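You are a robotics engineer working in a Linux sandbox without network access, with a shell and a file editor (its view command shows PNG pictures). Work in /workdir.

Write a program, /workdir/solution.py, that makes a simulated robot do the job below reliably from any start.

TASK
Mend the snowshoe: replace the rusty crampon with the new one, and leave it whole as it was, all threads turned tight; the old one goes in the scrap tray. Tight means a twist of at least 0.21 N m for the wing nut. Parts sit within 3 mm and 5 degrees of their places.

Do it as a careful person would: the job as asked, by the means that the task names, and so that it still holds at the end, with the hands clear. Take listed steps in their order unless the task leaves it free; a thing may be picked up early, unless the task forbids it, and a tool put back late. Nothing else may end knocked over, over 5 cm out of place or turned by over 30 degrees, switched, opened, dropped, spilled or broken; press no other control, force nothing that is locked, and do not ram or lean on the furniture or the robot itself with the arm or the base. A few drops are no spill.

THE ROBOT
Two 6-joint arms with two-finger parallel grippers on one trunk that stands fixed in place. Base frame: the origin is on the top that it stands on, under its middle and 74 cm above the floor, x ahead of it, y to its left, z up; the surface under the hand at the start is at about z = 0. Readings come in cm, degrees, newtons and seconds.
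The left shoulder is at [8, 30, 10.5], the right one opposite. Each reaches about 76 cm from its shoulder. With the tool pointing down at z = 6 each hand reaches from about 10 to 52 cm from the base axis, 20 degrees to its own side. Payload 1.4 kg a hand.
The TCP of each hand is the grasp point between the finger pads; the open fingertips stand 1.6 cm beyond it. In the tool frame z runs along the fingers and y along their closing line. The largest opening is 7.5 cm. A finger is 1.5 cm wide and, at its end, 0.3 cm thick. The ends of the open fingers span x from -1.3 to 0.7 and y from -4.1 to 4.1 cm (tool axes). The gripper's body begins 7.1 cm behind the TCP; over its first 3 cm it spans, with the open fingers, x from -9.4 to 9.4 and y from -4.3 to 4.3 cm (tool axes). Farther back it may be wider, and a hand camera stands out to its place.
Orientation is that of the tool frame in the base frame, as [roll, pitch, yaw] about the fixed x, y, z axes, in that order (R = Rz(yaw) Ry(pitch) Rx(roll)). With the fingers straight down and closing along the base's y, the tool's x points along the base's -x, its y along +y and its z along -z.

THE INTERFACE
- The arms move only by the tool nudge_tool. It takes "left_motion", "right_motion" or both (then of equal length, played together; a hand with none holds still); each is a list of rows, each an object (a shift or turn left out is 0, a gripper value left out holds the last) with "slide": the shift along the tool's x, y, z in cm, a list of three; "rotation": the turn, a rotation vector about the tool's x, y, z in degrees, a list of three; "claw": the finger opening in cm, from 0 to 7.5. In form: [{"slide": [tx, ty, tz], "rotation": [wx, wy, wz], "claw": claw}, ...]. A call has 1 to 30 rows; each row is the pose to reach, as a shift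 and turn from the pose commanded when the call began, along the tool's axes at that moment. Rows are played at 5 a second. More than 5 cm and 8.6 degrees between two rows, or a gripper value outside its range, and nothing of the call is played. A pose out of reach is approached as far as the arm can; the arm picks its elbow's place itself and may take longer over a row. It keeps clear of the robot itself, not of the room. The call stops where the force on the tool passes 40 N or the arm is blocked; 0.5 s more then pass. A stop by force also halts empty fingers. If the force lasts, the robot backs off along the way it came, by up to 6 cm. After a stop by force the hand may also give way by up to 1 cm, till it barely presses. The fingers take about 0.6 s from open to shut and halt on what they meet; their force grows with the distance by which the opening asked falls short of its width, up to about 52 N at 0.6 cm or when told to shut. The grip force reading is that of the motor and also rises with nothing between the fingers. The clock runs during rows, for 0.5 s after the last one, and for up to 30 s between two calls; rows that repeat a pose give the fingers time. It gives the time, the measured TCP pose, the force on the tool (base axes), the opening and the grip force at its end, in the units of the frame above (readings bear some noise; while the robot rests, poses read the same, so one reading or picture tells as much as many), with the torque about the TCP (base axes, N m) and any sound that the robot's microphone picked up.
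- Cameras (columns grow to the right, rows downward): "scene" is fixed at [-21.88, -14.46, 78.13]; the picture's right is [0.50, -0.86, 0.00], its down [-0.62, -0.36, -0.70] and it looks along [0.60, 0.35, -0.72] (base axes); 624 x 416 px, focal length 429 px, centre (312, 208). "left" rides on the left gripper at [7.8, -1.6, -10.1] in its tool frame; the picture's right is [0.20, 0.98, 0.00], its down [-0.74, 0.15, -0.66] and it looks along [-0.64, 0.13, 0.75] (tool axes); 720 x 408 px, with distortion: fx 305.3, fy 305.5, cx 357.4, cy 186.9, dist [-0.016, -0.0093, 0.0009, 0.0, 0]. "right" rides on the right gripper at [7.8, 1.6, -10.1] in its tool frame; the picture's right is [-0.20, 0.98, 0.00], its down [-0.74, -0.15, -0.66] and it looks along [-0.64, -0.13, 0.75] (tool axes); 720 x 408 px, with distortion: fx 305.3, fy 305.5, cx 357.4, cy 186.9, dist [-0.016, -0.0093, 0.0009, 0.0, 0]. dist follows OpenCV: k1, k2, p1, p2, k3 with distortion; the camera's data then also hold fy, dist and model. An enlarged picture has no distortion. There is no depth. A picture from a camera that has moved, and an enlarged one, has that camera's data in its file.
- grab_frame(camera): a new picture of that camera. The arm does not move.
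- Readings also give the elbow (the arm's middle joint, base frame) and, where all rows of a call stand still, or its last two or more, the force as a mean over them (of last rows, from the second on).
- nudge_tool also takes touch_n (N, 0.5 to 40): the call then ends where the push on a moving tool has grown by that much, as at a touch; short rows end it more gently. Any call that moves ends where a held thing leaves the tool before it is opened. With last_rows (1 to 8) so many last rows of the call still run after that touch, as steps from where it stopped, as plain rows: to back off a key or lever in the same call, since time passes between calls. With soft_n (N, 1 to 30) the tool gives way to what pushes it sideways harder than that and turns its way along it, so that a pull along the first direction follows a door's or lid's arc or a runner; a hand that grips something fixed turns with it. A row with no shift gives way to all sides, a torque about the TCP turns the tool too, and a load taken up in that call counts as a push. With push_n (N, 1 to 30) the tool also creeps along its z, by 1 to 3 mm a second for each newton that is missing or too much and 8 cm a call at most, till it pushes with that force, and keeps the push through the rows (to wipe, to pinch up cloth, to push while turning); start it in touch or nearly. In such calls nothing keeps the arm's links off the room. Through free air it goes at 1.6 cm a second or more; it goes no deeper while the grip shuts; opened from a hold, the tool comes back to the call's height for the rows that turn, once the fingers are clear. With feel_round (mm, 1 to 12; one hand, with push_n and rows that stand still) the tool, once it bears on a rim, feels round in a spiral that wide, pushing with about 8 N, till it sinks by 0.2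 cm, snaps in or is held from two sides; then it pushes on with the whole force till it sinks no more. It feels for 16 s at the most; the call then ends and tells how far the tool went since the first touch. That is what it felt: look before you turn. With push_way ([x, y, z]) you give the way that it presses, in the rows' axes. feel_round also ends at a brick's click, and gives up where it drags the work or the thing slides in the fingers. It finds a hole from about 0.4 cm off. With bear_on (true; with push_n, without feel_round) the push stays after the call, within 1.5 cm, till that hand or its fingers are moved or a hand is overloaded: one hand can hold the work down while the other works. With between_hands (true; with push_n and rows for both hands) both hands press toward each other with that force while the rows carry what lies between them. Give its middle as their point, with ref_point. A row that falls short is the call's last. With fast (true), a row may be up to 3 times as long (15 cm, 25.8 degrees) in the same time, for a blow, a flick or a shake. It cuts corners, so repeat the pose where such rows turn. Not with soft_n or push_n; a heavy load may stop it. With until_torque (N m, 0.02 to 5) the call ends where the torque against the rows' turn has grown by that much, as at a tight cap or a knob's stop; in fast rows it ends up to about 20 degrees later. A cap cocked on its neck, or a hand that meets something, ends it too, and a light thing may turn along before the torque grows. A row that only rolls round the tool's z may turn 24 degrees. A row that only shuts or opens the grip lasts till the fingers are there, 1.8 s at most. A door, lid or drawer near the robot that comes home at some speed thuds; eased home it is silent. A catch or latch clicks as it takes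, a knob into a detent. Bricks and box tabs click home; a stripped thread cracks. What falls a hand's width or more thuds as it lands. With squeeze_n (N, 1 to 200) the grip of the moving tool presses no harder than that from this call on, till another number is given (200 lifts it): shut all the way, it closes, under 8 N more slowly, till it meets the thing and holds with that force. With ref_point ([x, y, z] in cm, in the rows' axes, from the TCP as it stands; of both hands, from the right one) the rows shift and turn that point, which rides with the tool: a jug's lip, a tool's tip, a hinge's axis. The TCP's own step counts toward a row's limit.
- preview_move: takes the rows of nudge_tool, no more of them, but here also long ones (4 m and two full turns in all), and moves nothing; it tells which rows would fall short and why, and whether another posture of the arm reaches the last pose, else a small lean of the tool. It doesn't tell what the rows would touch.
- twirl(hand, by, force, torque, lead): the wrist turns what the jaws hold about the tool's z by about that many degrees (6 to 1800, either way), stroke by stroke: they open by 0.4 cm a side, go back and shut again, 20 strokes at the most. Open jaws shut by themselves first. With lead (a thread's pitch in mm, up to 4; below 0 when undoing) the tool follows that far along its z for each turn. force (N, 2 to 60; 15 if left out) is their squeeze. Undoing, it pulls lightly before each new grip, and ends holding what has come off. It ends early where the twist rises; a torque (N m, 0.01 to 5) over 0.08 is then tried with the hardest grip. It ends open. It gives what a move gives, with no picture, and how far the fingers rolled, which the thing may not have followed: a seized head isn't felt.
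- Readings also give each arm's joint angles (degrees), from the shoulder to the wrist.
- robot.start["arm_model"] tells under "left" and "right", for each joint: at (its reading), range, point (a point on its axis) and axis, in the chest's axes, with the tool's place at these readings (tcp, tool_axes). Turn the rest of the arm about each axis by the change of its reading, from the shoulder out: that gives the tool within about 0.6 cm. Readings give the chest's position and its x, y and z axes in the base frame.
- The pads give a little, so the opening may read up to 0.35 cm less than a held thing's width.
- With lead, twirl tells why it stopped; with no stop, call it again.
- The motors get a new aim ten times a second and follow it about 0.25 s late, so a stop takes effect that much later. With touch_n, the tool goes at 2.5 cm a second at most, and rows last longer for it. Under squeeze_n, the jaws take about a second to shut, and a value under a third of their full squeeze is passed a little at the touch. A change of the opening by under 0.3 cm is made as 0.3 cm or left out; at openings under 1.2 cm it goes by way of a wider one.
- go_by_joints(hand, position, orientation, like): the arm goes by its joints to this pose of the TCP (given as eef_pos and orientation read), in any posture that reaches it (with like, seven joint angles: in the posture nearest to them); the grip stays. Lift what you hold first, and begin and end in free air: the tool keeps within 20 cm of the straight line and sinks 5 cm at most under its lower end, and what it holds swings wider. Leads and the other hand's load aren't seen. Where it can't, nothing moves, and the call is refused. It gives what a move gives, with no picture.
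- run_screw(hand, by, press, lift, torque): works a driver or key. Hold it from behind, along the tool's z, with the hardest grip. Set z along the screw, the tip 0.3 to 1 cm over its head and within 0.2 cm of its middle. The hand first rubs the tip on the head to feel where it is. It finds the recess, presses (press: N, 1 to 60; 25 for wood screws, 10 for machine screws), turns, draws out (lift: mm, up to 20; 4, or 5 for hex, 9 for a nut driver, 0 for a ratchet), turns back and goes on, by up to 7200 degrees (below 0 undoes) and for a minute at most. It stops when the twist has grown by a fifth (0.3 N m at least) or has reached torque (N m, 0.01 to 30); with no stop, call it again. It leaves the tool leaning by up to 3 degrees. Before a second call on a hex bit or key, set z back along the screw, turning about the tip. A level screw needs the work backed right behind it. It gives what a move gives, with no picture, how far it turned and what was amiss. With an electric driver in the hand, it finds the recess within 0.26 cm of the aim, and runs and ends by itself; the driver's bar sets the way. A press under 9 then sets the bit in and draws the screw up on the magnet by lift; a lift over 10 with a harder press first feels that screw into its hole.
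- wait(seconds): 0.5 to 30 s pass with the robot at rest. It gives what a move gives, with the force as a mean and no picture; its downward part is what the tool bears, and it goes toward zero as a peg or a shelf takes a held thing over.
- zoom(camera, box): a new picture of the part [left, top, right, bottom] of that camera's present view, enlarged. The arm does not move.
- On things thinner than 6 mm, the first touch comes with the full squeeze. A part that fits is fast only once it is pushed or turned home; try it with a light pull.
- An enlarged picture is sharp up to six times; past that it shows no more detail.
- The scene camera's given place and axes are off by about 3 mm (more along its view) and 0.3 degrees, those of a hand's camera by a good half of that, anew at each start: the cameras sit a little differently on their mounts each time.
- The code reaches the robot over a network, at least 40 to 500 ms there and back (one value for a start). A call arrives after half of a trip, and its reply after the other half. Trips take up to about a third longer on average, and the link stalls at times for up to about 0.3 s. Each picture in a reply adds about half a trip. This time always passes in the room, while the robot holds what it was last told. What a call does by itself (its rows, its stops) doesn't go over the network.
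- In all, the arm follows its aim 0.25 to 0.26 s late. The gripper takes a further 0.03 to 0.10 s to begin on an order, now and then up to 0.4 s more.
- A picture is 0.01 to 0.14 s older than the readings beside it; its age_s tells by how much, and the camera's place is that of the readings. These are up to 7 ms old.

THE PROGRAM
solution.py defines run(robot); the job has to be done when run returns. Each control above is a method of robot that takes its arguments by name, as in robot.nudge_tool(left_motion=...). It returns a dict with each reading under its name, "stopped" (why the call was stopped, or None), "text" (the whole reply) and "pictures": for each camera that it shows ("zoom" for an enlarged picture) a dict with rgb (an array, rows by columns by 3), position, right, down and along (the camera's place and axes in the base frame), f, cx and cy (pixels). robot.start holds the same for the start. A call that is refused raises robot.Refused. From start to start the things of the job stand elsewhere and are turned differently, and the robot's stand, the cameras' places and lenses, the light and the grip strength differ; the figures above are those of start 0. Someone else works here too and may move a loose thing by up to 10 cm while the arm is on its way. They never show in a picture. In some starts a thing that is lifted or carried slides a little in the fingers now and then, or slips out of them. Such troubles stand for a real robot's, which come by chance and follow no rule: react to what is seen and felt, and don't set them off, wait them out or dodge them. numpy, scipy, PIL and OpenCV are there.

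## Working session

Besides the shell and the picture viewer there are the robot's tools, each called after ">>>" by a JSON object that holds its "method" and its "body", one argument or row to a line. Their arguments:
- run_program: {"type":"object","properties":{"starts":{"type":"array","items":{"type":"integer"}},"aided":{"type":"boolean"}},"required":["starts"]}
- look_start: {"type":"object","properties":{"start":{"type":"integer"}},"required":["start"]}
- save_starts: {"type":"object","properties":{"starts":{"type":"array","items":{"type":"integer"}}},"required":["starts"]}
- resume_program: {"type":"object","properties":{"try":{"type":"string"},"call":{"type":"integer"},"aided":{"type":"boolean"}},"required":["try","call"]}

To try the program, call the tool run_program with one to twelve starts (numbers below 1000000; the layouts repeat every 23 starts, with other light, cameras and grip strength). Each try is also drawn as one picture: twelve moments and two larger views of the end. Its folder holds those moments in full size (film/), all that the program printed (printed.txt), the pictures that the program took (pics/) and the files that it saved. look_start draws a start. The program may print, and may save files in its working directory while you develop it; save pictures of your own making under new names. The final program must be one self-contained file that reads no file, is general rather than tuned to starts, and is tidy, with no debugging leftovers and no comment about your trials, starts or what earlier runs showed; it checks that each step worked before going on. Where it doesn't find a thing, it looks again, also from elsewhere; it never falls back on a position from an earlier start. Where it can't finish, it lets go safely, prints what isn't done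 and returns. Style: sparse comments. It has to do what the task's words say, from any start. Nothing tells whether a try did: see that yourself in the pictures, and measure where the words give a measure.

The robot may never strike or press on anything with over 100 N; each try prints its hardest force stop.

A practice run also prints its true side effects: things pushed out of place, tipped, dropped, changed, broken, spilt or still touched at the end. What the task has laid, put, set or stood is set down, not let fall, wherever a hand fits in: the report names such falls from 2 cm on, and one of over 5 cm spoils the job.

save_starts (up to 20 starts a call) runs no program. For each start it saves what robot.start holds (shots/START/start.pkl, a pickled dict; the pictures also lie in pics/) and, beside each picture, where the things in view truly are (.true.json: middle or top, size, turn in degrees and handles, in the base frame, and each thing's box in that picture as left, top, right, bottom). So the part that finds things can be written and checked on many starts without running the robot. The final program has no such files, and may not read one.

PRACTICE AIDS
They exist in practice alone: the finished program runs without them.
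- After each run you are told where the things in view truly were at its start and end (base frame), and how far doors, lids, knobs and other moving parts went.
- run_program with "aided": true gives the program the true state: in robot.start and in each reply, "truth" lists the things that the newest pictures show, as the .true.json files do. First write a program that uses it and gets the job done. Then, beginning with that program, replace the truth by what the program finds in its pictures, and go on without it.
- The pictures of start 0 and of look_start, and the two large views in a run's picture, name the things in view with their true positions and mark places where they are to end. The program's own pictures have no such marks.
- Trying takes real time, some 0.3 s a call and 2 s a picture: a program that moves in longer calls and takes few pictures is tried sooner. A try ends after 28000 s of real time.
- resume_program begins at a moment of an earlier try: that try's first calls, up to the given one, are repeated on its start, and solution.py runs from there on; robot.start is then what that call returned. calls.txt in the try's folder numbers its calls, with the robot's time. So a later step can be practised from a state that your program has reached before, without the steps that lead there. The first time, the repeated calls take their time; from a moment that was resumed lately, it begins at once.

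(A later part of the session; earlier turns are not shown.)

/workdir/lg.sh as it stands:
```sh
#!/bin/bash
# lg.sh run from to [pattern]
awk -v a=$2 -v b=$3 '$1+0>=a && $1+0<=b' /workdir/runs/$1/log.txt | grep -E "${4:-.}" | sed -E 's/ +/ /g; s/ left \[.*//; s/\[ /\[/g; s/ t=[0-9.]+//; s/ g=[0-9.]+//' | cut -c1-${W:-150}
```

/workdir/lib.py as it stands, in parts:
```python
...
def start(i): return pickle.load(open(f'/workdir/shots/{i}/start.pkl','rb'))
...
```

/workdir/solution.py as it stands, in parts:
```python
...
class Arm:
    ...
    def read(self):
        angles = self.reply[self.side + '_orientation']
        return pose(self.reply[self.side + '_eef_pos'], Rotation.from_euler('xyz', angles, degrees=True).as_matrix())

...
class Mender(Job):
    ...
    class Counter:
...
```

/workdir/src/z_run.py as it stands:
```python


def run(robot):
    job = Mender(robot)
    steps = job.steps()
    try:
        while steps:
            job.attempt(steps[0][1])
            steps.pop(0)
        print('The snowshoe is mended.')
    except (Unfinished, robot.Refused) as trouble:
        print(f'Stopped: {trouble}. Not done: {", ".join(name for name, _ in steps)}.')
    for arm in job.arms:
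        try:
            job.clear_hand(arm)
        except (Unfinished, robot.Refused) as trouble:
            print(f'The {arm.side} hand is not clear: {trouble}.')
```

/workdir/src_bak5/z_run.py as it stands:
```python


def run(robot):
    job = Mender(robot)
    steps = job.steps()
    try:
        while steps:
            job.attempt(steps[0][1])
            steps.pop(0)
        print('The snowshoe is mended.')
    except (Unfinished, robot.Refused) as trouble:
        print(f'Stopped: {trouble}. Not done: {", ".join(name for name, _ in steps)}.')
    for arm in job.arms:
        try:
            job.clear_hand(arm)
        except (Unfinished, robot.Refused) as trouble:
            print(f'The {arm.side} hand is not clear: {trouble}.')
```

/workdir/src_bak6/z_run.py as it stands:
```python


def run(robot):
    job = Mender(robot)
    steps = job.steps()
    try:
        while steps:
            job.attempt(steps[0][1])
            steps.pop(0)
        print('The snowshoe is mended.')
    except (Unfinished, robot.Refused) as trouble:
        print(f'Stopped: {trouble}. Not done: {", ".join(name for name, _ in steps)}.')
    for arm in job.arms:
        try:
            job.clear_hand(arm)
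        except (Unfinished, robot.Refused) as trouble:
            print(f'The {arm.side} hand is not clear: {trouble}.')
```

```bash
cd /workdir && grep -ciE "leant|thud|crack" runs/038_*/log.txt | tr '\n' ' ' | sed 's/runs.038_start//g; s/.log.txt//g'; echo; N=$(grep -m1 "not seen on its stud" runs/038_start332/log.txt | awk '{print $1}'); W=170 ./lg.sh 038_start332 $((N-16)) $((N+18)) "on stud|learn|!!|twist|shut|confirmed|\. l" | cut -c1-170 | head -44; echo; N=$(grep -m1 "set_down rusty" runs/038_start334/log.txt | awk '{print $1}'); W=170 ./lg.sh 038_start334 $((N-5)) $((N+7)) "on table|in hand|\. l"
```

```text
332:0 333:0 334:0 335:0 336:0 337:0 338:0 339:0 340:0 341:0 342:0 343:0 
 480 . l 20 at [-3.37 -0.05 5. ] 11 lag [0.02 0.03 -0.02 0.12 -0.34 0.06] F=[0.8, -2.0, 1.4] T=[-0.01, 0.03, 0.01] gap=2.9 roll=-64.2 
 481 learn 0.74 [0.07 -0.03 -0.15 0.49 0.85 -0.18]
 482 . l 20 at [-3.3 -0.04 4.96] 11 lag [-0. -0.02 -0.03 -0.04 0.2 0.18] F=[1.0, 0.7, 0.2] T=[-0.02, 0.06, -0.03] gap=2.9 roll=-63.9 
 483 learn 0.73 [0.08 0.03 0.01 0.23 0.45 0. ]
 484 . l 21 at [-3.36 0.05 4.04] 11 lag [0.11 -0.02 0.02 0.02 0.16 -0.24] F=[1.2, -1.1, -1.4] T=[0.23, 0.17, 0.01] gap=2.9 roll=-64.3 
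 485 learn 0.73 [0.03 -0.19 -0.09 0.75 0.86 -0.05]
 486 . l 10 at [-3.23 0.1 4.04] 10 lag [0.05 -0.15 0.17 -0.33 0.17 -0.58] F=[0.6, 0.1, 1.5] T=[0.19, 0.39, 0.01] gap=2.9 roll=-65.1 
 487 . l 1 at [-3.27 0.04 3.97] 10 lag [0.04 -0.08 0.1 -0.33 0.16 -0.48] F=[1.5, -2.3, 0.9] T=[0.01, 0.02, -0.09] gap=3.9 roll=-65.1 
 488 . l 2 at [-3.3 -0.08 5.41] 10 lag [-0.01 0.02 -0.26 -0.03 0.19 -0.2 ] F=[-0.7, 1.4, -3.8] T=[-0.07, 0.01, 0.01] gap=3.9 roll=-64.8 
 489 . l 11 at [-3.39 0.01 4.57] -170 lag [-0. -0.02 -0.02 0.19 0.21 -0.6 ] F=[3.6, -4.0, 1.7] T=[0.1, 0.02, -0.05] gap=5.0 roll=98.6 
 490 !! not registered
 490 on stud 0.55 [-3.44 0.16 1.05 -0.24 -0.71 -81.65]
 491 . l 3 at [-3.45 0.06 4.55] -170 lag [0.08 -0.01 -0.03 0. 0.09 -0.39] F=[2.2, -1.9, 0.9] T=[0.0, 0.01, -0.07] gap=5.0 roll=98.7 
 492 !! not registered
 492 on stud 0.68 [-3.43 0.17 1.03 -0.52 -0.83 -82.31]
 493 . l 3 at [-3.43 0.06 4.55] -170 lag [0.07 -0.02 -0.03 -0.07 0.13 -0.19] F=[0.9, -1.6, 0.8] T=[0.04, -0.01, 0.0] gap=5.0 roll=98.9 
 494 !! not registered
 494 on stud 0.56 [-3.42 0.16 1.02 -0.76 0.44 90.03]
 495 . l 3 at [-3.42 0.08 4.56] -170 lag [0.07 -0.04 -0.02 -0.13 0.05 -0.09] F=[-1.0, 0.4, 0.5] T=[-0.02, 0.0, -0.01] gap=5.0 roll=99.1 
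 496 !! not registered
 496 on stud 0.54 [-3.43 0.16 0.99 -0.64 0.41 89.2 ]
 496 !! tighten Lost('the wing nut is not seen on its stud')
 496 !! mount_nut Lost('the wing nut is not seen on its stud')
 497 . l 2 at [-3.46 -0.03 5.84] -170 lag [0.03 0.07 -0.19 0.13 0.23 -0.1 ] F=[-0.6, 0.9, -1.9] T=[-0.04, -0.04, 0.01] gap=5.0 roll=99.0 
 498 . l 21 at [-29.74 -29.8 7.08] 120 lag [0.12 0.05 0.04 0.13 0. 0.1 ] F=[3.0, 0.7, 1.8] T=[-0.04, 0.02, 0.04] gap=5.0 roll=-52.3 
 499 . l 25 at [-3.66 -0.26 7.92] 16 lag [0.01 0.33 0.25 -0.1 -0.02 0.51] F=[-1.3, 3.7, -3.2] T=[-0.04, 0.0, -0.01] gap=7.0 roll=-58.8 
 500 learn 0.78 [0.06 0.14 0.12 -0.75 0.05 0.14]
 503 . l 4 at [-3.43 -0.37 7.74] 85 lag [-0.24 0.25 0.07 0.26 0.25 -0.66] F=[-3.7, 4.0, -3.8] T=[-0.01, 0.03, -0.02] gap=7.0 roll=2.8 
 504 learn 0.67 [-0.21 0.07 -0.13 -0.55 -1.02 -0.19]
 507 . l 4 at [-3.46 0.18 7.62] 155 lag [0.19 -0.09 -0.04 0.16 0.12 -0.53] F=[1.3, -1.5, 0.0] T=[0.02, -0.06, -0.03] gap=7.0 roll=65.3 
 508 learn 0.69 [0.06 0.04 -0.09 0.07 -0.54 -0.19]
 510 confirmed True [25.65 7.23 8.6 145.37] up True [-3.42 0.07 1.37 -1.08 -1.1 -79.84] world [25.73 7.18 10.21] 145 truly None
 511 . l 7 at [-3.24 0.1 6.32] -170 lag [-0.11 -0.14 0.48 -0.5 -0.47 -0.53] F=[0.6, -1.4, 2.4] T=[0.08, 0.01, -0.01] gap=5.0 roll=99.7 
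 512 . l 3 at [-3.35 0.26 5.08] -170 lag [0.09 -0.18 0.51 -0.33 -0.5 -0.35] F=[-0.4, 0.4, 1.2] T=[0.03, -0.02, 0.02] gap=5.0 roll=99.7 
 513 !! not registered
 513 on stud 0.33 [-3.41 0.01 1.21 -0.08 -0.4 -94.64]
 514 . l 3 at [-3.41 0.17 4.76] -170 lag [0.07 -0.08 0.19 -0.24 -0.2 -0.25] F=[0.4, -0.9, 1.4] T=[0.02, 0.03, 0.01] gap=5.0 roll=99.5 

 255 . l 3 at [0.14 -0.26 6.19] 0 lag [-0.18 0.01 -0.61 0.66 1.2 0.07] F=[-0.7, 0.6, -2.6] T=[-0.02, -0.01, -0.01] gap=5.35 roll=-84.7 
 256 in hand 0.92 [0.04 0.01 0.06 0.86 0.35 -0.06] -> [0.05 -0.2 4.56 0.03 -0.11 0.22]
 257 . l 18 at [-29.2 -11.89 6.87] -171 lag [-0.36 -0.05 -0.14 -0.22 0.47 -0.61] F=[-5.1, -1.4, -3.6] T=[0.0, -0.03, -0.06] gap=5.35 roll=36.1 
 258 on table scrap tray [60.42 34.7 0. 0. 0. 40.33]
 259 in hand 0.98 [0.03 0.03 0.11 1.06 0.46 -0.03] -> [-29.42 -11.74 5.37 -9.6 9.56 -170.56]
 260 . l 9 at [-41.34 4.77 0.07] -159 lag [-0.29 0.11 0.03 0.09 0.49 -0.32] F=[8.3, 0.7, 0.8] T=[0.07, 0.1, 0.0] gap=5.35 roll=54.2 
 261 . l 20 at [-41.15 4.82 -1.78] -159 lag [-0.41 -0.07 -1.1 -0.28 1.7 0.07] F=[-1.7, -0.2, -1.0] T=[-0.01, 0.0, 0.0] gap=5.35 roll=54.8 
 262 . l 20 at [-41.42 4.9 -0.15] -159 lag [-0.14 0.07 0.44 0.16 -0.46 0.12] F=[-9.4, -1.1, -5.0] T=[0.07, -0.02, 0.0] gap=5.35 roll=54.7 
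 263 . l 20 at [-41.52 5.13 -0.73] -159 lag [0.1 -0.02 -0.11 -0.02 0.07 -0.13] F=[-9.5, -1.0, -5.3] T=[-0.03, -0.05, -0.03] gap=5.35 roll=54.6 
 264 . l 21 at [-41.59 5.27 -3.6 ] -159 lag [0.28 -0.06 1.95 0.02 -1.63 -0.21] F=[3.5, 0.6, 4.7] T=[-0.11, 0.23, -0.07] gap=5.35 roll=54.6 
 265 . l 1 at [-41.9 5.53 -3.55] -159 lag [0.4 0.04 0.02 0.13 -0.93 -0.02] F=[1.8, 0.2, 3.6] T=[-0.03, 0.04, -0.01] gap=6.36 roll=54.6 
 266 . l 5 at [-41.55 5.15 -0.63] -158 lag [-0.15 0.06 -2.01 -0.12 1.54 0.12] F=[0.1, 0.0, -1.7] T=[0.02, 0.01, 0.02] gap=6.36 roll=54.6 
 267 . l 19 at [-31.73 3.25 6.63] -158 lag [0.28 0.1 -0.4 0.08 -0.39 -0.02] F=[4.3, 1.2, 3.9] T=[-0.01, 0.05, -0.08] gap=6.36 roll=61.1 
```

```bash
cd /workdir && cp -r src src_bak7 && cat build.sh && ./build.sh && wc -l solution.py && (python -m pyflakes solution.py 2>&1 | head); python - <<'E'
import ast,re,collections
src=open('/workdir/solution.py').read(); t=ast.parse(src)
names=collections.Counter(re.findall(r'[A-Za-z_]\w*',src))
defs=set()
for n in ast.walk(t):
    if isinstance(n,(ast.FunctionDef,ast.ClassDef)): defs.add(n.name)
    if isinstance(n,ast.Name) and isinstance(n.ctx,ast.Store): defs.add(n.id)
    if isinstance(n,ast.Attribute) and isinstance(n.ctx,ast.Store): defs.add(n.attr)
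print('once:',[d for d in defs if names[d]==1])
for f in ast.walk(t):
    if isinstance(f,ast.FunctionDef):
        used={n.id for n in ast.walk(f) if isinstance(n,ast.Name) and isinstance(n.ctx,ast.Load)}
        st={n.id for n in ast.walk(f) if isinstance(n,ast.Name) and isinstance(n.ctx,ast.Store)}|{a.arg for a in f.args.args}
        u=st-used-{'_','self'}
        if u: print(f.name,u)
print([ (i+1,len(l)) for i,l in enumerate(src.split('\n')) if len(l)>120])
print([l.strip() for l in src.split('\n') if '#' in l and '-----' not in l])
print(re.findall(r'open\(|pickle|truth|imwrite|print\([^\n]*',src))
E
grep -n "COMPASS\|def face" solution.py | head
```

```text
#!/bin/bash
# usage: build.sh [dbg | experiment.py]
cd /workdir
if [ "$1" = dbg ]; then cat $(ls src/*.py | grep -v z_run) dbg.py src/z_run.py > solution.py
elif [ -n "$1" ]; then cat $(ls src/*.py | grep -v z_run) dbg.py $1 > solution.py; else cat src/*.py > solution.py; fi
python3 -m py_compile solution.py
1945 solution.py
python3.13: No module named pyflakes
once: ['run']
[]
['# Typical looks as (log red/green, log green/blue, weighted log brightness); ANY and CHROME have none.', '# Spread of the unseen errors: joint zeros, finger place, base shift and yaw, shoulder and elbow sag.']
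["print(f'Trying again: {trouble}.')", "print('The snowshoe is mended.')", 'print(f\'Stopped: {trouble}. Not done: {", ".join(name for name, _ in steps)}.\')', "print(f'The {arm.side} hand is not clear: {trouble}.')"]
953:COMPASS = np.array([turn((0, 0, angle))[0] for angle in range(0, 360, 20)])
985:    def face(self):
1544:            way = max(np.vstack([np.zeros(3), 2.5 * COMPASS, 5 * COMPASS]), key=lambda way: room(way) - norm(way) / 10)
1595:        ways = np.vstack([COMPASS, np.zeros(3)])
```

>>> {"method": "run_program", "body": {
  "starts": [344,345,346,347,348,349,350,351,352,353,354,355]
}}

```text
start 344: the program ran to its end; ended at 1178 s after 558 calls; force stops 0; side effects: none; picture: runs/039_start344/film.png
truly, at the start (base frame, cm): crampon middle [31.2, -13.9, 1.1], turned -19.0 degrees; clamp bar middle [33.5, 10.0, 9.3], turned -90.0 degrees; wing nut middle [33.5, 13.4, 9.9], turned -90.0 degrees; wing nut middle [33.5, 6.6, 9.9], turned -90.0 degrees; rusty crampon middle [33.5, 10.0, 8.9], turned -90.0 degrees; scrap top [30.2, 51.9, 0.4], turned -108.0 degrees; snowshoe middle [33.5, 15.4, 6.0], turned -90.0 degrees; leaflet middle [59.1, 27.2, 13.3], turned -88.0 degrees; scrap tray middle [30.2, 51.9, 1.6], turned -108.0 degrees
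truly, at the end (base frame, cm): crampon middle [33.5, 10.2, 8.9], turned -89.0 degrees; clamp bar middle [33.4, 10.3, 9.3], turned -89.0 degrees; wing nut middle [33.4, 13.6, 9.9], turned 152.0 degrees; wing nut middle [33.5, 6.8, 9.9], turned 143.0 degrees; rusty crampon middle [30.3, 52.2, 1.5], turned 73.0 degrees; scrap top [30.2, 51.9, 0.4], turned -108.0 degrees; scrap tray middle [30.2, 51.9, 1.6], turned -108.0 degrees; snowshoe middle [33.4, 15.6, 6.0], turned -90.0 degrees; leaflet middle [59.1, 27.2, 13.3], turned -88.0 degrees
The snowshoe is mended.

start 345: the program ran to its end; ended at 1077 s after 527 calls; force stops 1, the hardest at 40 N; side effects: none; picture: runs/039_start345/film.png
truly, at the start (base frame, cm): crampon middle [21.0, -9.7, 1.1], turned -108.0 degrees; clamp bar middle [30.7, 11.7, 9.3], turned -135.0 degrees; wing nut middle [33.2, 14.1, 9.9], turned -135.0 degrees; wing nut middle [28.3, 9.3, 9.9], turned -135.0 degrees; rusty crampon middle [30.8, 11.7, 8.9], turned -135.0 degrees; scrap top [63.9, 35.7, 0.4], turned -122.0 degrees; snowshoe middle [34.6, 15.4, 6.0], turned -135.0 degrees; scrap tray middle [63.9, 35.7, 1.6], turned -122.0 degrees; leaflet middle [56.2, -0.8, 13.3], turned -131.0 degrees; leaflet middle [73.3, -23.8, 13.3], turned 45.0 degrees; long tube middle [71.1, -53.5, 8.3], turned 45.0 degrees
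truly, at the end (base frame, cm): crampon middle [30.6, 11.5, 8.9], turned -134.0 degrees; clamp bar middle [30.5, 11.4, 9.3], turned -134.0 degrees; wing nut middle [32.9, 13.9, 9.9], turned 150.0 degrees; wing nut middle [28.2, 9.0, 9.9], turned 139.0 degrees; rusty crampon middle [65.2, 36.4, 1.5], turned -99.0 degrees; scrap top [63.9, 35.7, 0.4], turned -122.0 degrees; snowshoe middle [34.4, 15.2, 6.0], turned -134.0 degrees
The snowshoe is mended.

start 346: the program ran to its end; ended at 1301 s after 537 calls; force stops 0; side effects: none; picture: runs/039_start346/film.png
truly, at the start (base frame, cm): crampon middle [29.9, -4.0, 1.1], turned -19.0 degrees; clamp bar middle [33.5, 20.0, 9.3], turned -90.0 degrees; wing nut middle [33.5, 23.4, 9.9], turned -90.0 degrees; wing nut middle [33.5, 16.6, 9.9], turned -90.0 degrees; rusty crampon middle [33.5, 20.0, 8.9], turned -90.0 degrees; scrap top [22.5, 60.8, 0.4], turned -112.0 degrees; snowshoe middle [33.5, 25.4, 6.0], turned -90.0 degrees; leaflet middle [56.8, 26.6, 13.3], turned -80.0 degrees; scrap tray middle [22.5, 60.8, 1.6], turned -112.0 degrees
truly, at the end (base frame, cm): crampon middle [33.4, 19.8, 8.9], turned -89.0 degrees; clamp bar middle [33.4, 19.8, 9.3], turned -89.0 degrees; wing nut middle [33.5, 23.1, 9.9], turned 164.0 degrees; wing nut middle [33.5, 16.3, 9.9], turned 155.0 degrees; rusty crampon middle [22.9, 61.0, 1.5], turned 68.0 degrees; scrap tray middle [22.5, 60.8, 1.6], turned -112.0 degrees; snowshoe middle [33.5, 25.1, 6.0], turned -89.0 degrees; leaflet middle [56.8, 26.6, 13.3], turned -80.0 degrees
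The snowshoe is mended.

start 347: the program ran to its end; ended at 1283 s after 592 calls; force stops 0; side effects: none; picture: runs/039_start347/film.png
truly, at the start (base frame, cm): crampon middle [42.1, -17.7, 1.1], turned 178.0 degrees; clamp bar middle [33.5, 10.0, 9.3], turned -90.0 degrees; wing nut middle [33.5, 13.4, 9.9], turned -90.0 degrees; wing nut middle [33.5, 6.6, 9.9], turned -90.0 degrees; rusty crampon middle [33.5, 10.0, 8.9], turned -90.0 degrees; scrap top [34.9, 53.4, 0.4], turned -109.0 degrees; snowshoe middle [33.5, 15.4, 6.0], turned -90.0 degrees; leaflet middle [61.6, 26.5, 13.3], turned -92.0 degrees; scrap tray middle [34.9, 53.4, 1.6], turned -109.0 degrees
truly, at the end (base frame, cm): crampon middle [33.5, 10.4, 8.9], turned -89.0 degrees; clamp bar middle [33.5, 10.4, 9.3], turned -89.0 degrees; wing nut middle [33.5, 13.8, 9.9], turned 132.0 degrees; wing nut middle [33.6, 7.0, 9.9], turned 142.0 degrees; rusty crampon middle [34.9, 53.5, 1.5], turned 72.0 degrees; scrap top [34.9, 53.4, 0.4], turned -109.0 degrees; scrap tray middle [34.9, 53.4, 1.6], turned -109.0 degrees; snowshoe middle [33.5, 15.7, 6.0], turned -89.0 degrees
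The snowshoe is mended.

start 348: the program ran to its end; ended at 1067 s after 543 calls; force stops 0; side effects: none; picture: runs/039_start348/film.png
truly, at the start (base frame, cm): crampon middle [39.3, -15.0, 1.1], turned 159.0 degrees; clamp bar middle [33.5, 20.0, 9.3], turned -90.0 degrees; wing nut middle [33.5, 23.4, 9.9], turned -90.0 degrees; wing nut middle [33.5, 16.6, 9.9], turned -90.0 degrees; rusty crampon middle [33.5, 20.0, 8.9], turned -90.0 degrees; scrap top [35.3, 59.6, 0.4], turned -69.0 degrees; snowshoe middle [33.5, 25.4, 6.0], turned -90.0 degrees; leaflet middle [60.3, 29.8, 13.3], turned -84.0 degrees; scrap tray middle [35.3, 59.6, 1.6], turned -69.0 degrees
truly, at the end (base frame, cm): crampon middle [33.5, 19.6, 8.9], turned -89.0 degrees; clamp bar middle [33.5, 19.7, 9.3], turned -89.0 degrees; wing nut middle [33.5, 23.1, 9.9], turned 167.0 degrees; wing nut middle [33.6, 16.3, 9.9], turned 158.0 degrees; rusty crampon middle [35.5, 59.7, 1.5], turned -69.0 degrees; scrap tray middle [35.3, 59.6, 1.6], turned -69.0 degrees; snowshoe middle [33.5, 25.1, 6.0], turned -89.0 degrees; leaflet middle [60.3, 29.8, 13.3], turned -84.0 degrees
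The snowshoe is mended.

start 349: the program ran to its end; ended at 1343 s after 549 calls; force stops 0; side effects: none; picture: runs/039_start349/film.png
truly, at the start (base frame, cm): crampon middle [27.2, -26.8, 1.1], turned -63.0 degrees; clamp bar middle [33.5, 10.0, 9.3], turned -90.0 degrees; wing nut middle [33.5, 13.4, 9.9], turned -90.0 degrees; wing nut middle [33.5, 6.6, 9.9], turned -90.0 degrees; rusty crampon middle [33.5, 10.0, 8.9], turned -90.0 degrees; scrap top [35.1, 49.5, 0.4], turned -120.0 degrees; snowshoe middle [33.5, 15.4, 6.0], turned -90.0 degrees; leaflet middle [57.2, 25.6, 13.3], turned -94.0 degrees; scrap tray middle [35.1, 49.5, 1.6], turned -120.0 degrees
truly, at the end (base frame, cm): crampon middle [33.6, 9.6, 8.9], turned -89.0 degrees; clamp bar middle [33.5, 9.8, 9.3], turned -89.0 degrees; wing nut middle [33.5, 13.1, 9.9], turned 148.0 degrees; wing nut middle [33.6, 6.3, 9.9], turned 142.0 degrees; rusty crampon middle [35.3, 49.4, 1.5], turned 61.0 degrees; scrap top [35.1, 49.5, 0.4], turned -120.0 degrees; scrap tray middle [35.1, 49.5, 1.6], turned -120.0 degrees; snowshoe middle [33.5, 15.1, 6.0], turned -89.0 degrees; leaflet middle [57.2, 25.6, 13.3], turned -94.0 degrees
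The snowshoe is mended.

start 350: the program ran to its end; ended at 1243 s after 564 calls; force stops 0; side effects: none; picture: runs/039_start350/film.png
truly, at the start (base frame, cm): clamp bar middle [33.5, 20.0, 9.3], turned -90.0 degrees; wing nut middle [33.5, 23.4, 9.9], turned -90.0 degrees; wing nut middle [33.5, 16.6, 9.9], turned -90.0 degrees; rusty crampon middle [33.5, 20.0, 8.9], turned -90.0 degrees; scrap top [30.1, 62.6, 0.4], turned -106.0 degrees; snowshoe middle [33.5, 25.4, 6.0], turned -90.0 degrees; leaflet middle [58.6, 30.8, 13.3], turned -80.0 degrees; scrap tray middle [30.1, 62.6, 1.6], turned -106.0 degrees
truly, at the end (base frame, cm): crampon middle [33.3, 19.8, 8.9], turned -90.0 degrees; clamp bar middle [33.3, 19.8, 9.3], turned -90.0 degrees; wing nut middle [33.3, 23.2, 9.9], turned 158.0 degrees; wing nut middle [33.4, 16.4, 9.9], turned 149.0 degrees; rusty crampon middle [30.5, 64.3, 1.5], turned 75.0 degrees; scrap top [30.1, 62.6, 0.4], turned -106.0 degrees; scrap tray middle [30.1, 62.6, 1.6], turned -106.0 degrees; snowshoe middle [33.4, 25.2, 6.0], turned -90.0 degrees; leaflet middle [58.6, 30.8, 13.3], turned -80.0 degrees
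The snowshoe is mended.

start 351: the program ran to its end; ended at 1112 s after 543 calls; force stops 0; side effects: none; picture: runs/039_start351/film.png
truly, at the start (base frame, cm): crampon middle [15.8, -16.1, 1.1], turned 55.0 degrees; clamp bar middle [23.7, 4.6, 9.3], turned -135.0 degrees; wing nut middle [26.1, 7.0, 9.9], turned -135.0 degrees; wing nut middle [21.3, 2.2, 9.9], turned -135.0 degrees; rusty crampon middle [23.7, 4.6, 8.9], turned -135.0 degrees; scrap top [56.0, 32.3, 0.4], turned -148.0 degrees; scrap tray middle [56.0, 32.3, 1.6], turned -148.0 degrees; snowshoe middle [27.5, 8.4, 6.0], turned -135.0 degrees; leaflet middle [44.6, -18.1, 13.3], turned -128.0 degrees; long tube middle [64.1, -60.5, 8.3], turned 45.0 degrees
truly, at the end (base frame, cm): crampon middle [23.8, 4.8, 8.9], turned -134.0 degrees; clamp bar middle [23.8, 4.8, 9.3], turned -134.0 degrees; wing nut middle [26.2, 7.2, 9.9], turned 133.0 degrees; wing nut middle [21.5, 2.3, 9.9], turned 123.0 degrees; rusty crampon middle [56.7, 32.5, 1.5], turned 45.0 degrees; scrap top [56.0, 32.3, 0.4], turned -148.0 degrees; leaflet middle [44.6, -18.1, 13.3], turned -128.0 degrees; scrap tray middle [56.0, 32.3, 1.6], turned -148.0 degrees; snowshoe middle [27.6, 8.5, 6.0], turned -134.0 degrees
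The snowshoe is mended.

start 352: the program ran to its end; ended at 1148 s after 549 calls; force stops 0; side effects: none; picture: runs/039_start352/film.png
truly, at the start (base frame, cm): crampon middle [21.0, -13.9, 1.1], turned 168.0 degrees; clamp bar middle [30.7, 11.7, 9.3], turned -135.0 degrees; wing nut middle [33.2, 14.1, 9.9], turned -135.0 degrees; wing nut middle [28.3, 9.3, 9.9], turned -135.0 degrees; rusty crampon middle [30.8, 11.7, 8.9], turned -135.0 degrees; scrap top [60.7, 43.4, 0.4], turned -169.0 degrees; snowshoe middle [34.6, 15.4, 6.0], turned -135.0 degrees; scrap tray middle [60.7, 43.4, 1.6], turned -169.0 degrees; leaflet middle [55.4, 0.9, 13.3], turned -147.0 degrees; leaflet middle [73.3, -23.8, 13.3], turned 45.0 degrees; long tube middle [71.1, -53.5, 8.3], turned 45.0 degrees
truly, at the end (base frame, cm): crampon middle [30.4, 11.2, 8.9], turned -134.0 degrees; clamp bar middle [30.4, 11.3, 9.3], turned -134.0 degrees; wing nut middle [32.8, 13.7, 9.9], turned 149.0 degrees; wing nut middle [28.1, 8.8, 9.9], turned 141.0 degrees; rusty crampon middle [62.1, 43.8, 1.5], turned 11.0 degrees; scrap top [60.7, 43.4, 0.4], turned -169.0 degrees; snowshoe middle [34.2, 15.1, 6.0], turned -134.0 degrees; scrap tray middle [60.7, 43.4, 1.6], turned -169.0 degrees
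The snowshoe is mended.

start 353: the program ran to its end; ended at 1161 s after 529 calls; force stops 0; side effects: none; picture: runs/039_start353/film.png
truly, at the start (base frame, cm): crampon middle [15.3, -4.2, 1.1], turned -157.0 degrees; clamp bar middle [27.2, 15.2, 9.3], turned -135.0 degrees; wing nut middle [29.6, 17.6, 9.9], turned -135.0 degrees; wing nut middle [24.8, 12.8, 9.9], turned -135.0 degrees; rusty crampon middle [27.2, 15.2, 8.9], turned -135.0 degrees; scrap top [48.1, 50.2, 0.4], turned -151.0 degrees; snowshoe middle [31.1, 19.0, 6.0], turned -135.0 degrees; scrap tray middle [48.1, 50.2, 1.6], turned -151.0 degrees; leaflet middle [59.2, 5.0, 13.3], turned -136.0 degrees; leaflet middle [69.7, -20.2, 13.3], turned 45.0 degrees; long tube middle [67.6, -49.9, 8.3], turned 45.0 degrees
truly, at the end (base frame, cm): crampon middle [26.8, 14.8, 8.9], turned -134.0 degrees; clamp bar middle [26.8, 14.8, 9.3], turned -134.0 degrees; wing nut middle [29.2, 17.2, 9.9], turned 150.0 degrees; wing nut middle [24.4, 12.3, 9.9], turned 140.0 degrees; rusty crampon middle [48.9, 50.8, 1.5], turned 30.0 degrees; scrap tray middle [48.1, 50.2, 1.6], turned -151.0 degrees; snowshoe middle [30.6, 18.5, 6.0], turned -134.0 degrees
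The snowshoe is mended.

start 354: the program ran to its end; ended at 1018 s after 534 calls; force stops 0; side effects: none; picture: runs/039_start354/film.png
truly, at the start (base frame, cm): crampon middle [11.5, -10.6, 1.1], turned 155.0 degrees; clamp bar middle [30.7, 11.7, 9.3], turned -135.0 degrees; wing nut middle [28.3, 9.3, 9.9], turned -135.0 degrees; rusty crampon middle [30.8, 11.7, 8.9], turned -135.0 degrees; scrap top [50.6, 47.7, 0.4], turned -103.0 degrees; snowshoe middle [34.6, 15.4, 6.0], turned -135.0 degrees; leaflet middle [47.4, -8.7, 13.3], turned -141.0 degrees; scrap tray middle [50.6, 47.7, 1.6], turned -103.0 degrees; leaflet middle [73.3, -23.8, 13.3], turned 45.0 degrees; long tube middle [71.1, -53.5, 8.3], turned 45.0 degrees
truly, at the end (base frame, cm): crampon middle [30.6, 11.4, 8.9], turned -135.0 degrees; clamp bar middle [30.6, 11.5, 9.3], turned -134.0 degrees; wing nut middle [33.0, 13.9, 9.9], turned 150.0 degrees; wing nut middle [28.2, 9.0, 9.9], turned 140.0 degrees; rusty crampon middle [51.2, 47.8, 1.5], turned 77.0 degrees; scrap top [50.6, 47.7, 0.4], turned -103.0 degrees; scrap tray middle [50.6, 47.7, 1.6], turned -103.0 degrees; snowshoe middle [34.4, 15.3, 6.0], turned -134.0 degrees
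The snowshoe is mended.

start 355: the program ran to its end; ended at 1313 s after 572 calls; force stops 0; side effects: none; picture: runs/039_start355/film.png
truly, at the start (base frame, cm): crampon middle [9.4, -13.3, 1.1], turned 131.0 degrees; clamp bar middle [23.7, 4.6, 9.3], turned -135.0 degrees; wing nut middle [26.1, 7.0, 9.9], turned -135.0 degrees; wing nut middle [21.3, 2.2, 9.9], turned -135.0 degrees; rusty crampon middle [23.7, 4.6, 8.9], turned -135.0 degrees; scrap top [58.8, 28.4, 0.4], turned -142.0 degrees; scrap tray middle [58.8, 28.4, 1.6], turned -142.0 degrees; snowshoe middle [27.5, 8.4, 6.0], turned -135.0 degrees; leaflet middle [50.5, -7.2, 13.3], turned -137.0 degrees; leaflet middle [66.2, -30.9, 13.3], turned 45.0 degrees; long tube middle [64.1, -60.5, 8.3], turned 45.0 degrees
truly, at the end (base frame, cm): crampon middle [23.3, 4.3, 8.9], turned -134.0 degrees; clamp bar middle [23.3, 4.3, 9.3], turned -134.0 degrees; wing nut middle [25.8, 6.7, 9.9], turned 130.0 degrees; wing nut middle [21.0, 1.8, 9.9], turned 102.0 degrees; rusty crampon middle [58.9, 28.8, 1.5], turned -117.0 degrees; scrap top [58.7, 28.4, 0.4], turned -141.0 degrees; snowshoe middle [27.2, 8.1, 6.0], turned -134.0 degrees; scrap tray middle [58.7, 28.4, 1.6], turned -141.0 degrees
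The snowshoe is mended.
```

```bash
cd /workdir && cp solution.py final_039.py && cat src/*.py | cmp - solution.py && echo same && ls runs/039_start345 && head -4 runs/039_start345/calls.txt && grep -inE "stop|force" runs/039_start345/calls.txt | head; cat runs/039_start345/printed.txt
```

```text
same
calls.txt
film
film.png
pics
printed.txt
solution.py
1 1.9 s nudge_tool
2 4.6 s nudge_tool
3 6.4 s nudge_tool
4 9.1 s nudge_tool
The snowshoe is mended.
```

View /workdir/runs/039_start345/film.png

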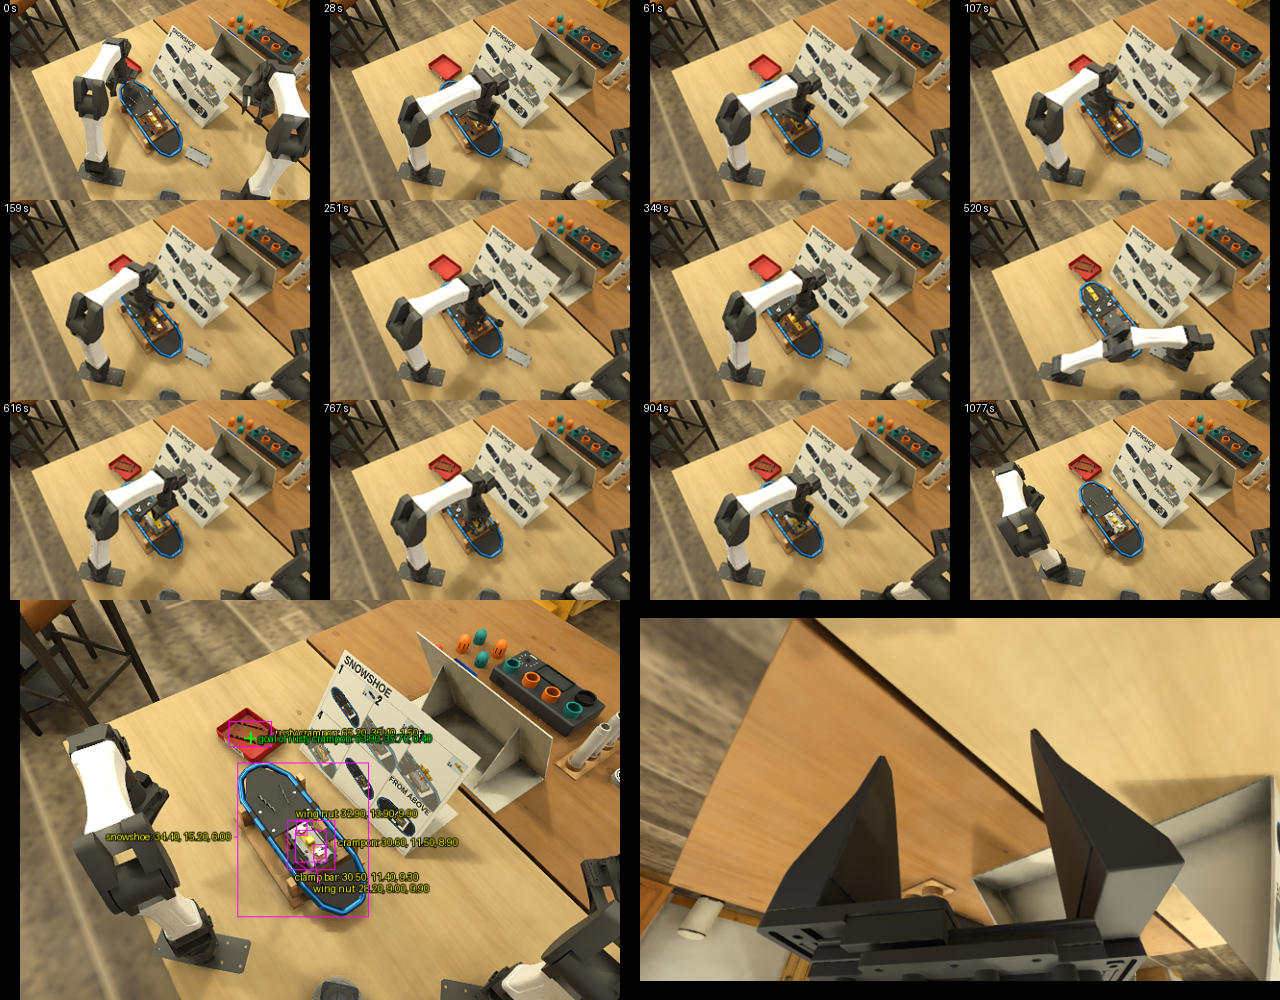

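```bash
cd /workdir && cat > solution.py <<'E'
def run(robot):
    print([l for l in robot.start['text'].split('\n') if 'stop' in l or 'force' in l or 'eef' in l])
E
awk '$2>395 && $2<500 {printf "%s:%s:%s ", $1,$2,substr($4,1,1)}' runs/039_start345/calls.txt; echo; grep -E "set_down|scrap|see_tray" runs/035_start322/log.txt | head -8; N=$(grep -m1 "set_down rusty" runs/035_start322/log.txt | awk '{print $1}'); W=190 ./lg.sh 035_start322 $((N-3)) $((N+8)) "\. l"; grep -hoE "F=\[[^]]*\]" runs/03[58]_*/log.txt | tr -d 'F=[],' | awk '{f=sqrt($1*$1+$2*$2+$3*$3); if(f>14) n++; if(f>m) m=f} END {print n, m}'
```

```text
232:396.5:n 233:396.6:z 234:401.6:n 235:401.8:z 236:404.9:n 237:405.8:n 238:407.3:n 239:407.4:z 240:411.1:n 241:415.8:n 242:415.9:z 243:420.8:n 244:421.0:z 245:425.3:n 246:426.8:n 247:427.0:z 248:430.2:n 249:431.5:n 250:431.7:z 251:442.8:n 252:442.9:z 253:443.4:z 254:450.4:n 255:455.1:n 256:459.8:n 257:464.4:n 258:465.5:n 259:467.1:n 260:468.3:n 261:468.4:z 262:475.7:n 263:486.7:n 264:488.0:n 265:488.1:z 266:493.5:n 267:498.3:n 
  19  found scrap tray [63.66 35.26  0.    0.    0.   57.76]
 243  scrap rusty crampon
 243   see_tray -97.91
 245    on table scrap tray [64.31 35.57  0.    0.    0.   57.6 ]
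 247   set_down rusty crampon 0.4
 252   see_tray -109.76
 254    on table scrap tray [64.49 35.28  0.    0.    0.   57.42]
 244 . l 17 at [-32.6 -10.84 6.77] 37 lag [-0.41 -0.43 -0.39 -0.43 1.01 0.17] F=[-6.1, -2.0, -3.8] T=[-0.02, 0.03, 0.06] gap=5.35 roll=-108.7 
 247 . l 7 at [-40.01 6.28 -0.32] 26 lag [-0.76 -0.13 -0.47 -0.73 1.72 0.49] F=[-9.8, -0.2, -4.0] T=[-0.06, 0.05, 0.0] gap=5.35 roll=-110.3 
 248 . l 20 at [-40.21 6.39 -2.4 ] 25 lag [-0.59 -0.06 -1.21 -0.45 2.06 0.13] F=[6.4, -0.4, -0.7] T=[0.0, 0.0, -0.02] gap=5.35 roll=-110.8 
 249 . l 20 at [-40.63 6.81 -1.36] 26 lag [-0.01 -0.06 -0.14 0.01 0.02 0.02] F=[-4.6, -0.5, -3.5] T=[-0.03, 0.0, 0.02] gap=5.35 roll=-110.9 
 250 . l 21 at [-40.85 6.92 -4.45] 25 lag [0.2 0.03 1.75 0.22 -1.53 -0.06] F=[-3.6, -0.7, 0.9] T=[-0.05, 0.16, -0.01] gap=5.35 roll=-111.0 
 251 . l 1 at [-40.91 6.99 -4.48] 25 lag [0.09 -0.01 -0.03 -0.03 -0.09 -0.01] F=[-7.1, -0.8, -0.1] T=[-0.04, 0.04, 0.02] gap=6.35 roll=-111.0 
 252 . l 6 at [-41.09 7.25 -0.91] 26 lag [0.42 -0.06 -1.47 0.06 0.51 0.01] F=[-0.2, 0.7, -1.2] T=[0.01, -0.04, 0.01] gap=6.35 roll=-111.0 
 253 . l 2 at [-44.42 3.59 2.33] 46 lag [0.4 -0.08 -0.8 0.11 0.27 -0.45] F=[-7.0, -1.1, -3.1] T=[-0.04, -0.02, -0.05] gap=6.35 roll=-95.2 
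 255 . l 19 at [-20.07 -30.6 6.44] 119 lag [0.28 0.35 -0.71 0.27 -0.11 -0.36] F=[2.4, 3.1, 2.9] T=[-0.02, 0.09, -0.03] gap=6.35 roll=-53.3 
2 14.588
```

```bash
cd /workdir && cat solution.py && ls && wc -l final_039.py
```

```text
def run(robot):
    print([l for l in robot.start['text'].split('\n') if 'stop' in l or 'force' in l or 'eef' in l])
F.json
P.json
__pycache__
base.py
big.py
build.sh
dbg.py
dev.py
e1.py
e10.py
e11.py
e12.py
e13.py
e14.py
e15.py
e2.py
e3.py
e4.py
e5.py
e5h.py
e6.py
e7.py
e8.py
e9.py
ed.py
ed1.py
err.pkl
exp_drop.py
exp_drop2.py
exp_look.py
final_039.py
lg.sh
lib.py
mont.py
o.txt
p1.py
pics
pm.py
runs
shots
slides.py
solution.py
src
src_bak1
src_bak2
src_bak3
src_bak4
src_bak5
src_bak6
src_bak7
src_old1
start0
t1.py
t10.py
t11.py
t12.py
t13.py
t14.py
t15.py
t16.py
t17.py
t18.py
t19.py
t2.py
t20.py
t21.py
t22.py
t3.py
t30.py
t31.py
t32.py
t33.py
t4.py
t40.py
t41.py
t42.py
t43.py
t44.py
t45.py
t46.py
t47.py
t48.py
t49.py
t5.py
t50.py
t51.py
t52.py
t6.py
t7.py
t8.py
t9.py
tile.py
truths.py
v
1945 final_039.py
```

```bash
cd /workdir && ls runs | tail -20; ls runs/039_start345; sed -n 1,400p runs/039_start345/calls.txt | cut -c1-150 | sed -n 235,275p; cat runs/039_start345/printed.txt
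```

```text
038_start336
038_start337
038_start338
038_start339
038_start340
038_start341
038_start342
038_start343
039_start344
039_start345
039_start346
039_start347
039_start348
039_start349
039_start350
039_start351
039_start352
039_start353
039_start354
039_start355
calls.txt
film
film.png
pics
printed.txt
solution.py
235 401.8 s zoom
236 404.9 s nudge_tool
237 405.8 s nudge_tool
238 407.3 s nudge_tool
239 407.4 s zoom
240 411.1 s nudge_tool
241 415.8 s nudge_tool
242 415.9 s zoom
243 420.8 s nudge_tool
244 421.0 s zoom
245 425.3 s nudge_tool
246 426.8 s nudge_tool
247 427.0 s zoom
248 430.2 s nudge_tool
249 431.5 s nudge_tool
250 431.7 s zoom
251 442.8 s nudge_tool
252 442.9 s zoom
253 443.4 s zoom
254 450.4 s nudge_tool
255 455.1 s nudge_tool
256 459.8 s nudge_tool
257 464.4 s nudge_tool
258 465.5 s nudge_tool
259 467.1 s nudge_tool
260 468.3 s nudge_tool
261 468.4 s zoom
262 475.7 s nudge_tool
263 486.7 s nudge_tool
264 488.0 s nudge_tool
265 488.1 s zoom
266 493.5 s nudge_tool
267 498.3 s nudge_tool
268 503.0 s nudge_tool
269 503.1 s zoom
270 508.4 s nudge_tool
271 508.6 s zoom
272 512.1 s nudge_tool
273 514.8 s nudge_tool
274 516.3 s nudge_tool
275 516.5 s zoom
The snowshoe is mended.
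```

>>> {"method": "resume_program", "body": {
  "try": "039_start345",
  "call": 257
}}

```text
start 345: the program ran to its end; ended at 464 s after 0 calls; force stops 0; side effects: sn crampon old is still touched; picture: runs/040_start345/film.png
truly, at the start (base frame, cm): crampon middle [21.0, -9.7, 1.1], turned -108.0 degrees; clamp bar middle [30.7, 11.7, 9.3], turned -135.0 degrees; wing nut middle [33.2, 14.1, 9.9], turned -135.0 degrees; wing nut middle [28.3, 9.3, 9.9], turned -135.0 degrees; rusty crampon middle [30.8, 11.7, 8.9], turned -135.0 degrees; scrap top [63.9, 35.7, 0.4], turned -122.0 degrees; snowshoe middle [34.6, 15.4, 6.0], turned -135.0 degrees; scrap tray middle [63.9, 35.7, 1.6], turned -122.0 degrees; leaflet middle [56.2, -0.8, 13.3], turned -131.0 degrees; leaflet middle [73.3, -23.8, 13.3], turned 45.0 degrees; long tube middle [71.1, -53.5, 8.3], turned 45.0 degrees
truly, at the end (base frame, cm): crampon middle [21.0, -9.7, 1.1], turned -108.0 degrees; clamp bar middle [43.9, 25.5, 8.4], turned -135.0 degrees; wing nut middle [34.9, 20.1, 8.5], turned 176.0 degrees; wing nut middle [38.9, 16.0, 8.5], turned 170.0 degrees; rusty crampon middle [64.8, 36.4, 2.7], turned -98.0 degrees; scrap top [63.9, 35.7, 0.4], turned -122.0 degrees; scrap tray middle [63.9, 35.7, 1.6], turned -122.0 degrees; snowshoe middle [34.1, 15.2, 6.0], turned -135.0 degrees; leaflet middle [56.2, -0.8, 13.3], turned -131.0 degrees
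['left_eef_pos: [64.49, 36.85, 3.72]', 'left_contact_force: [5.3, 0.5, 3.6]', 'left_gripper_force: 51.9', 'right_eef_pos: [22.89, -46.99, 15.06]', 'right_contact_force: [0.3, -1.1, -0.4]', 'right_gripper_force: 0.1']
```

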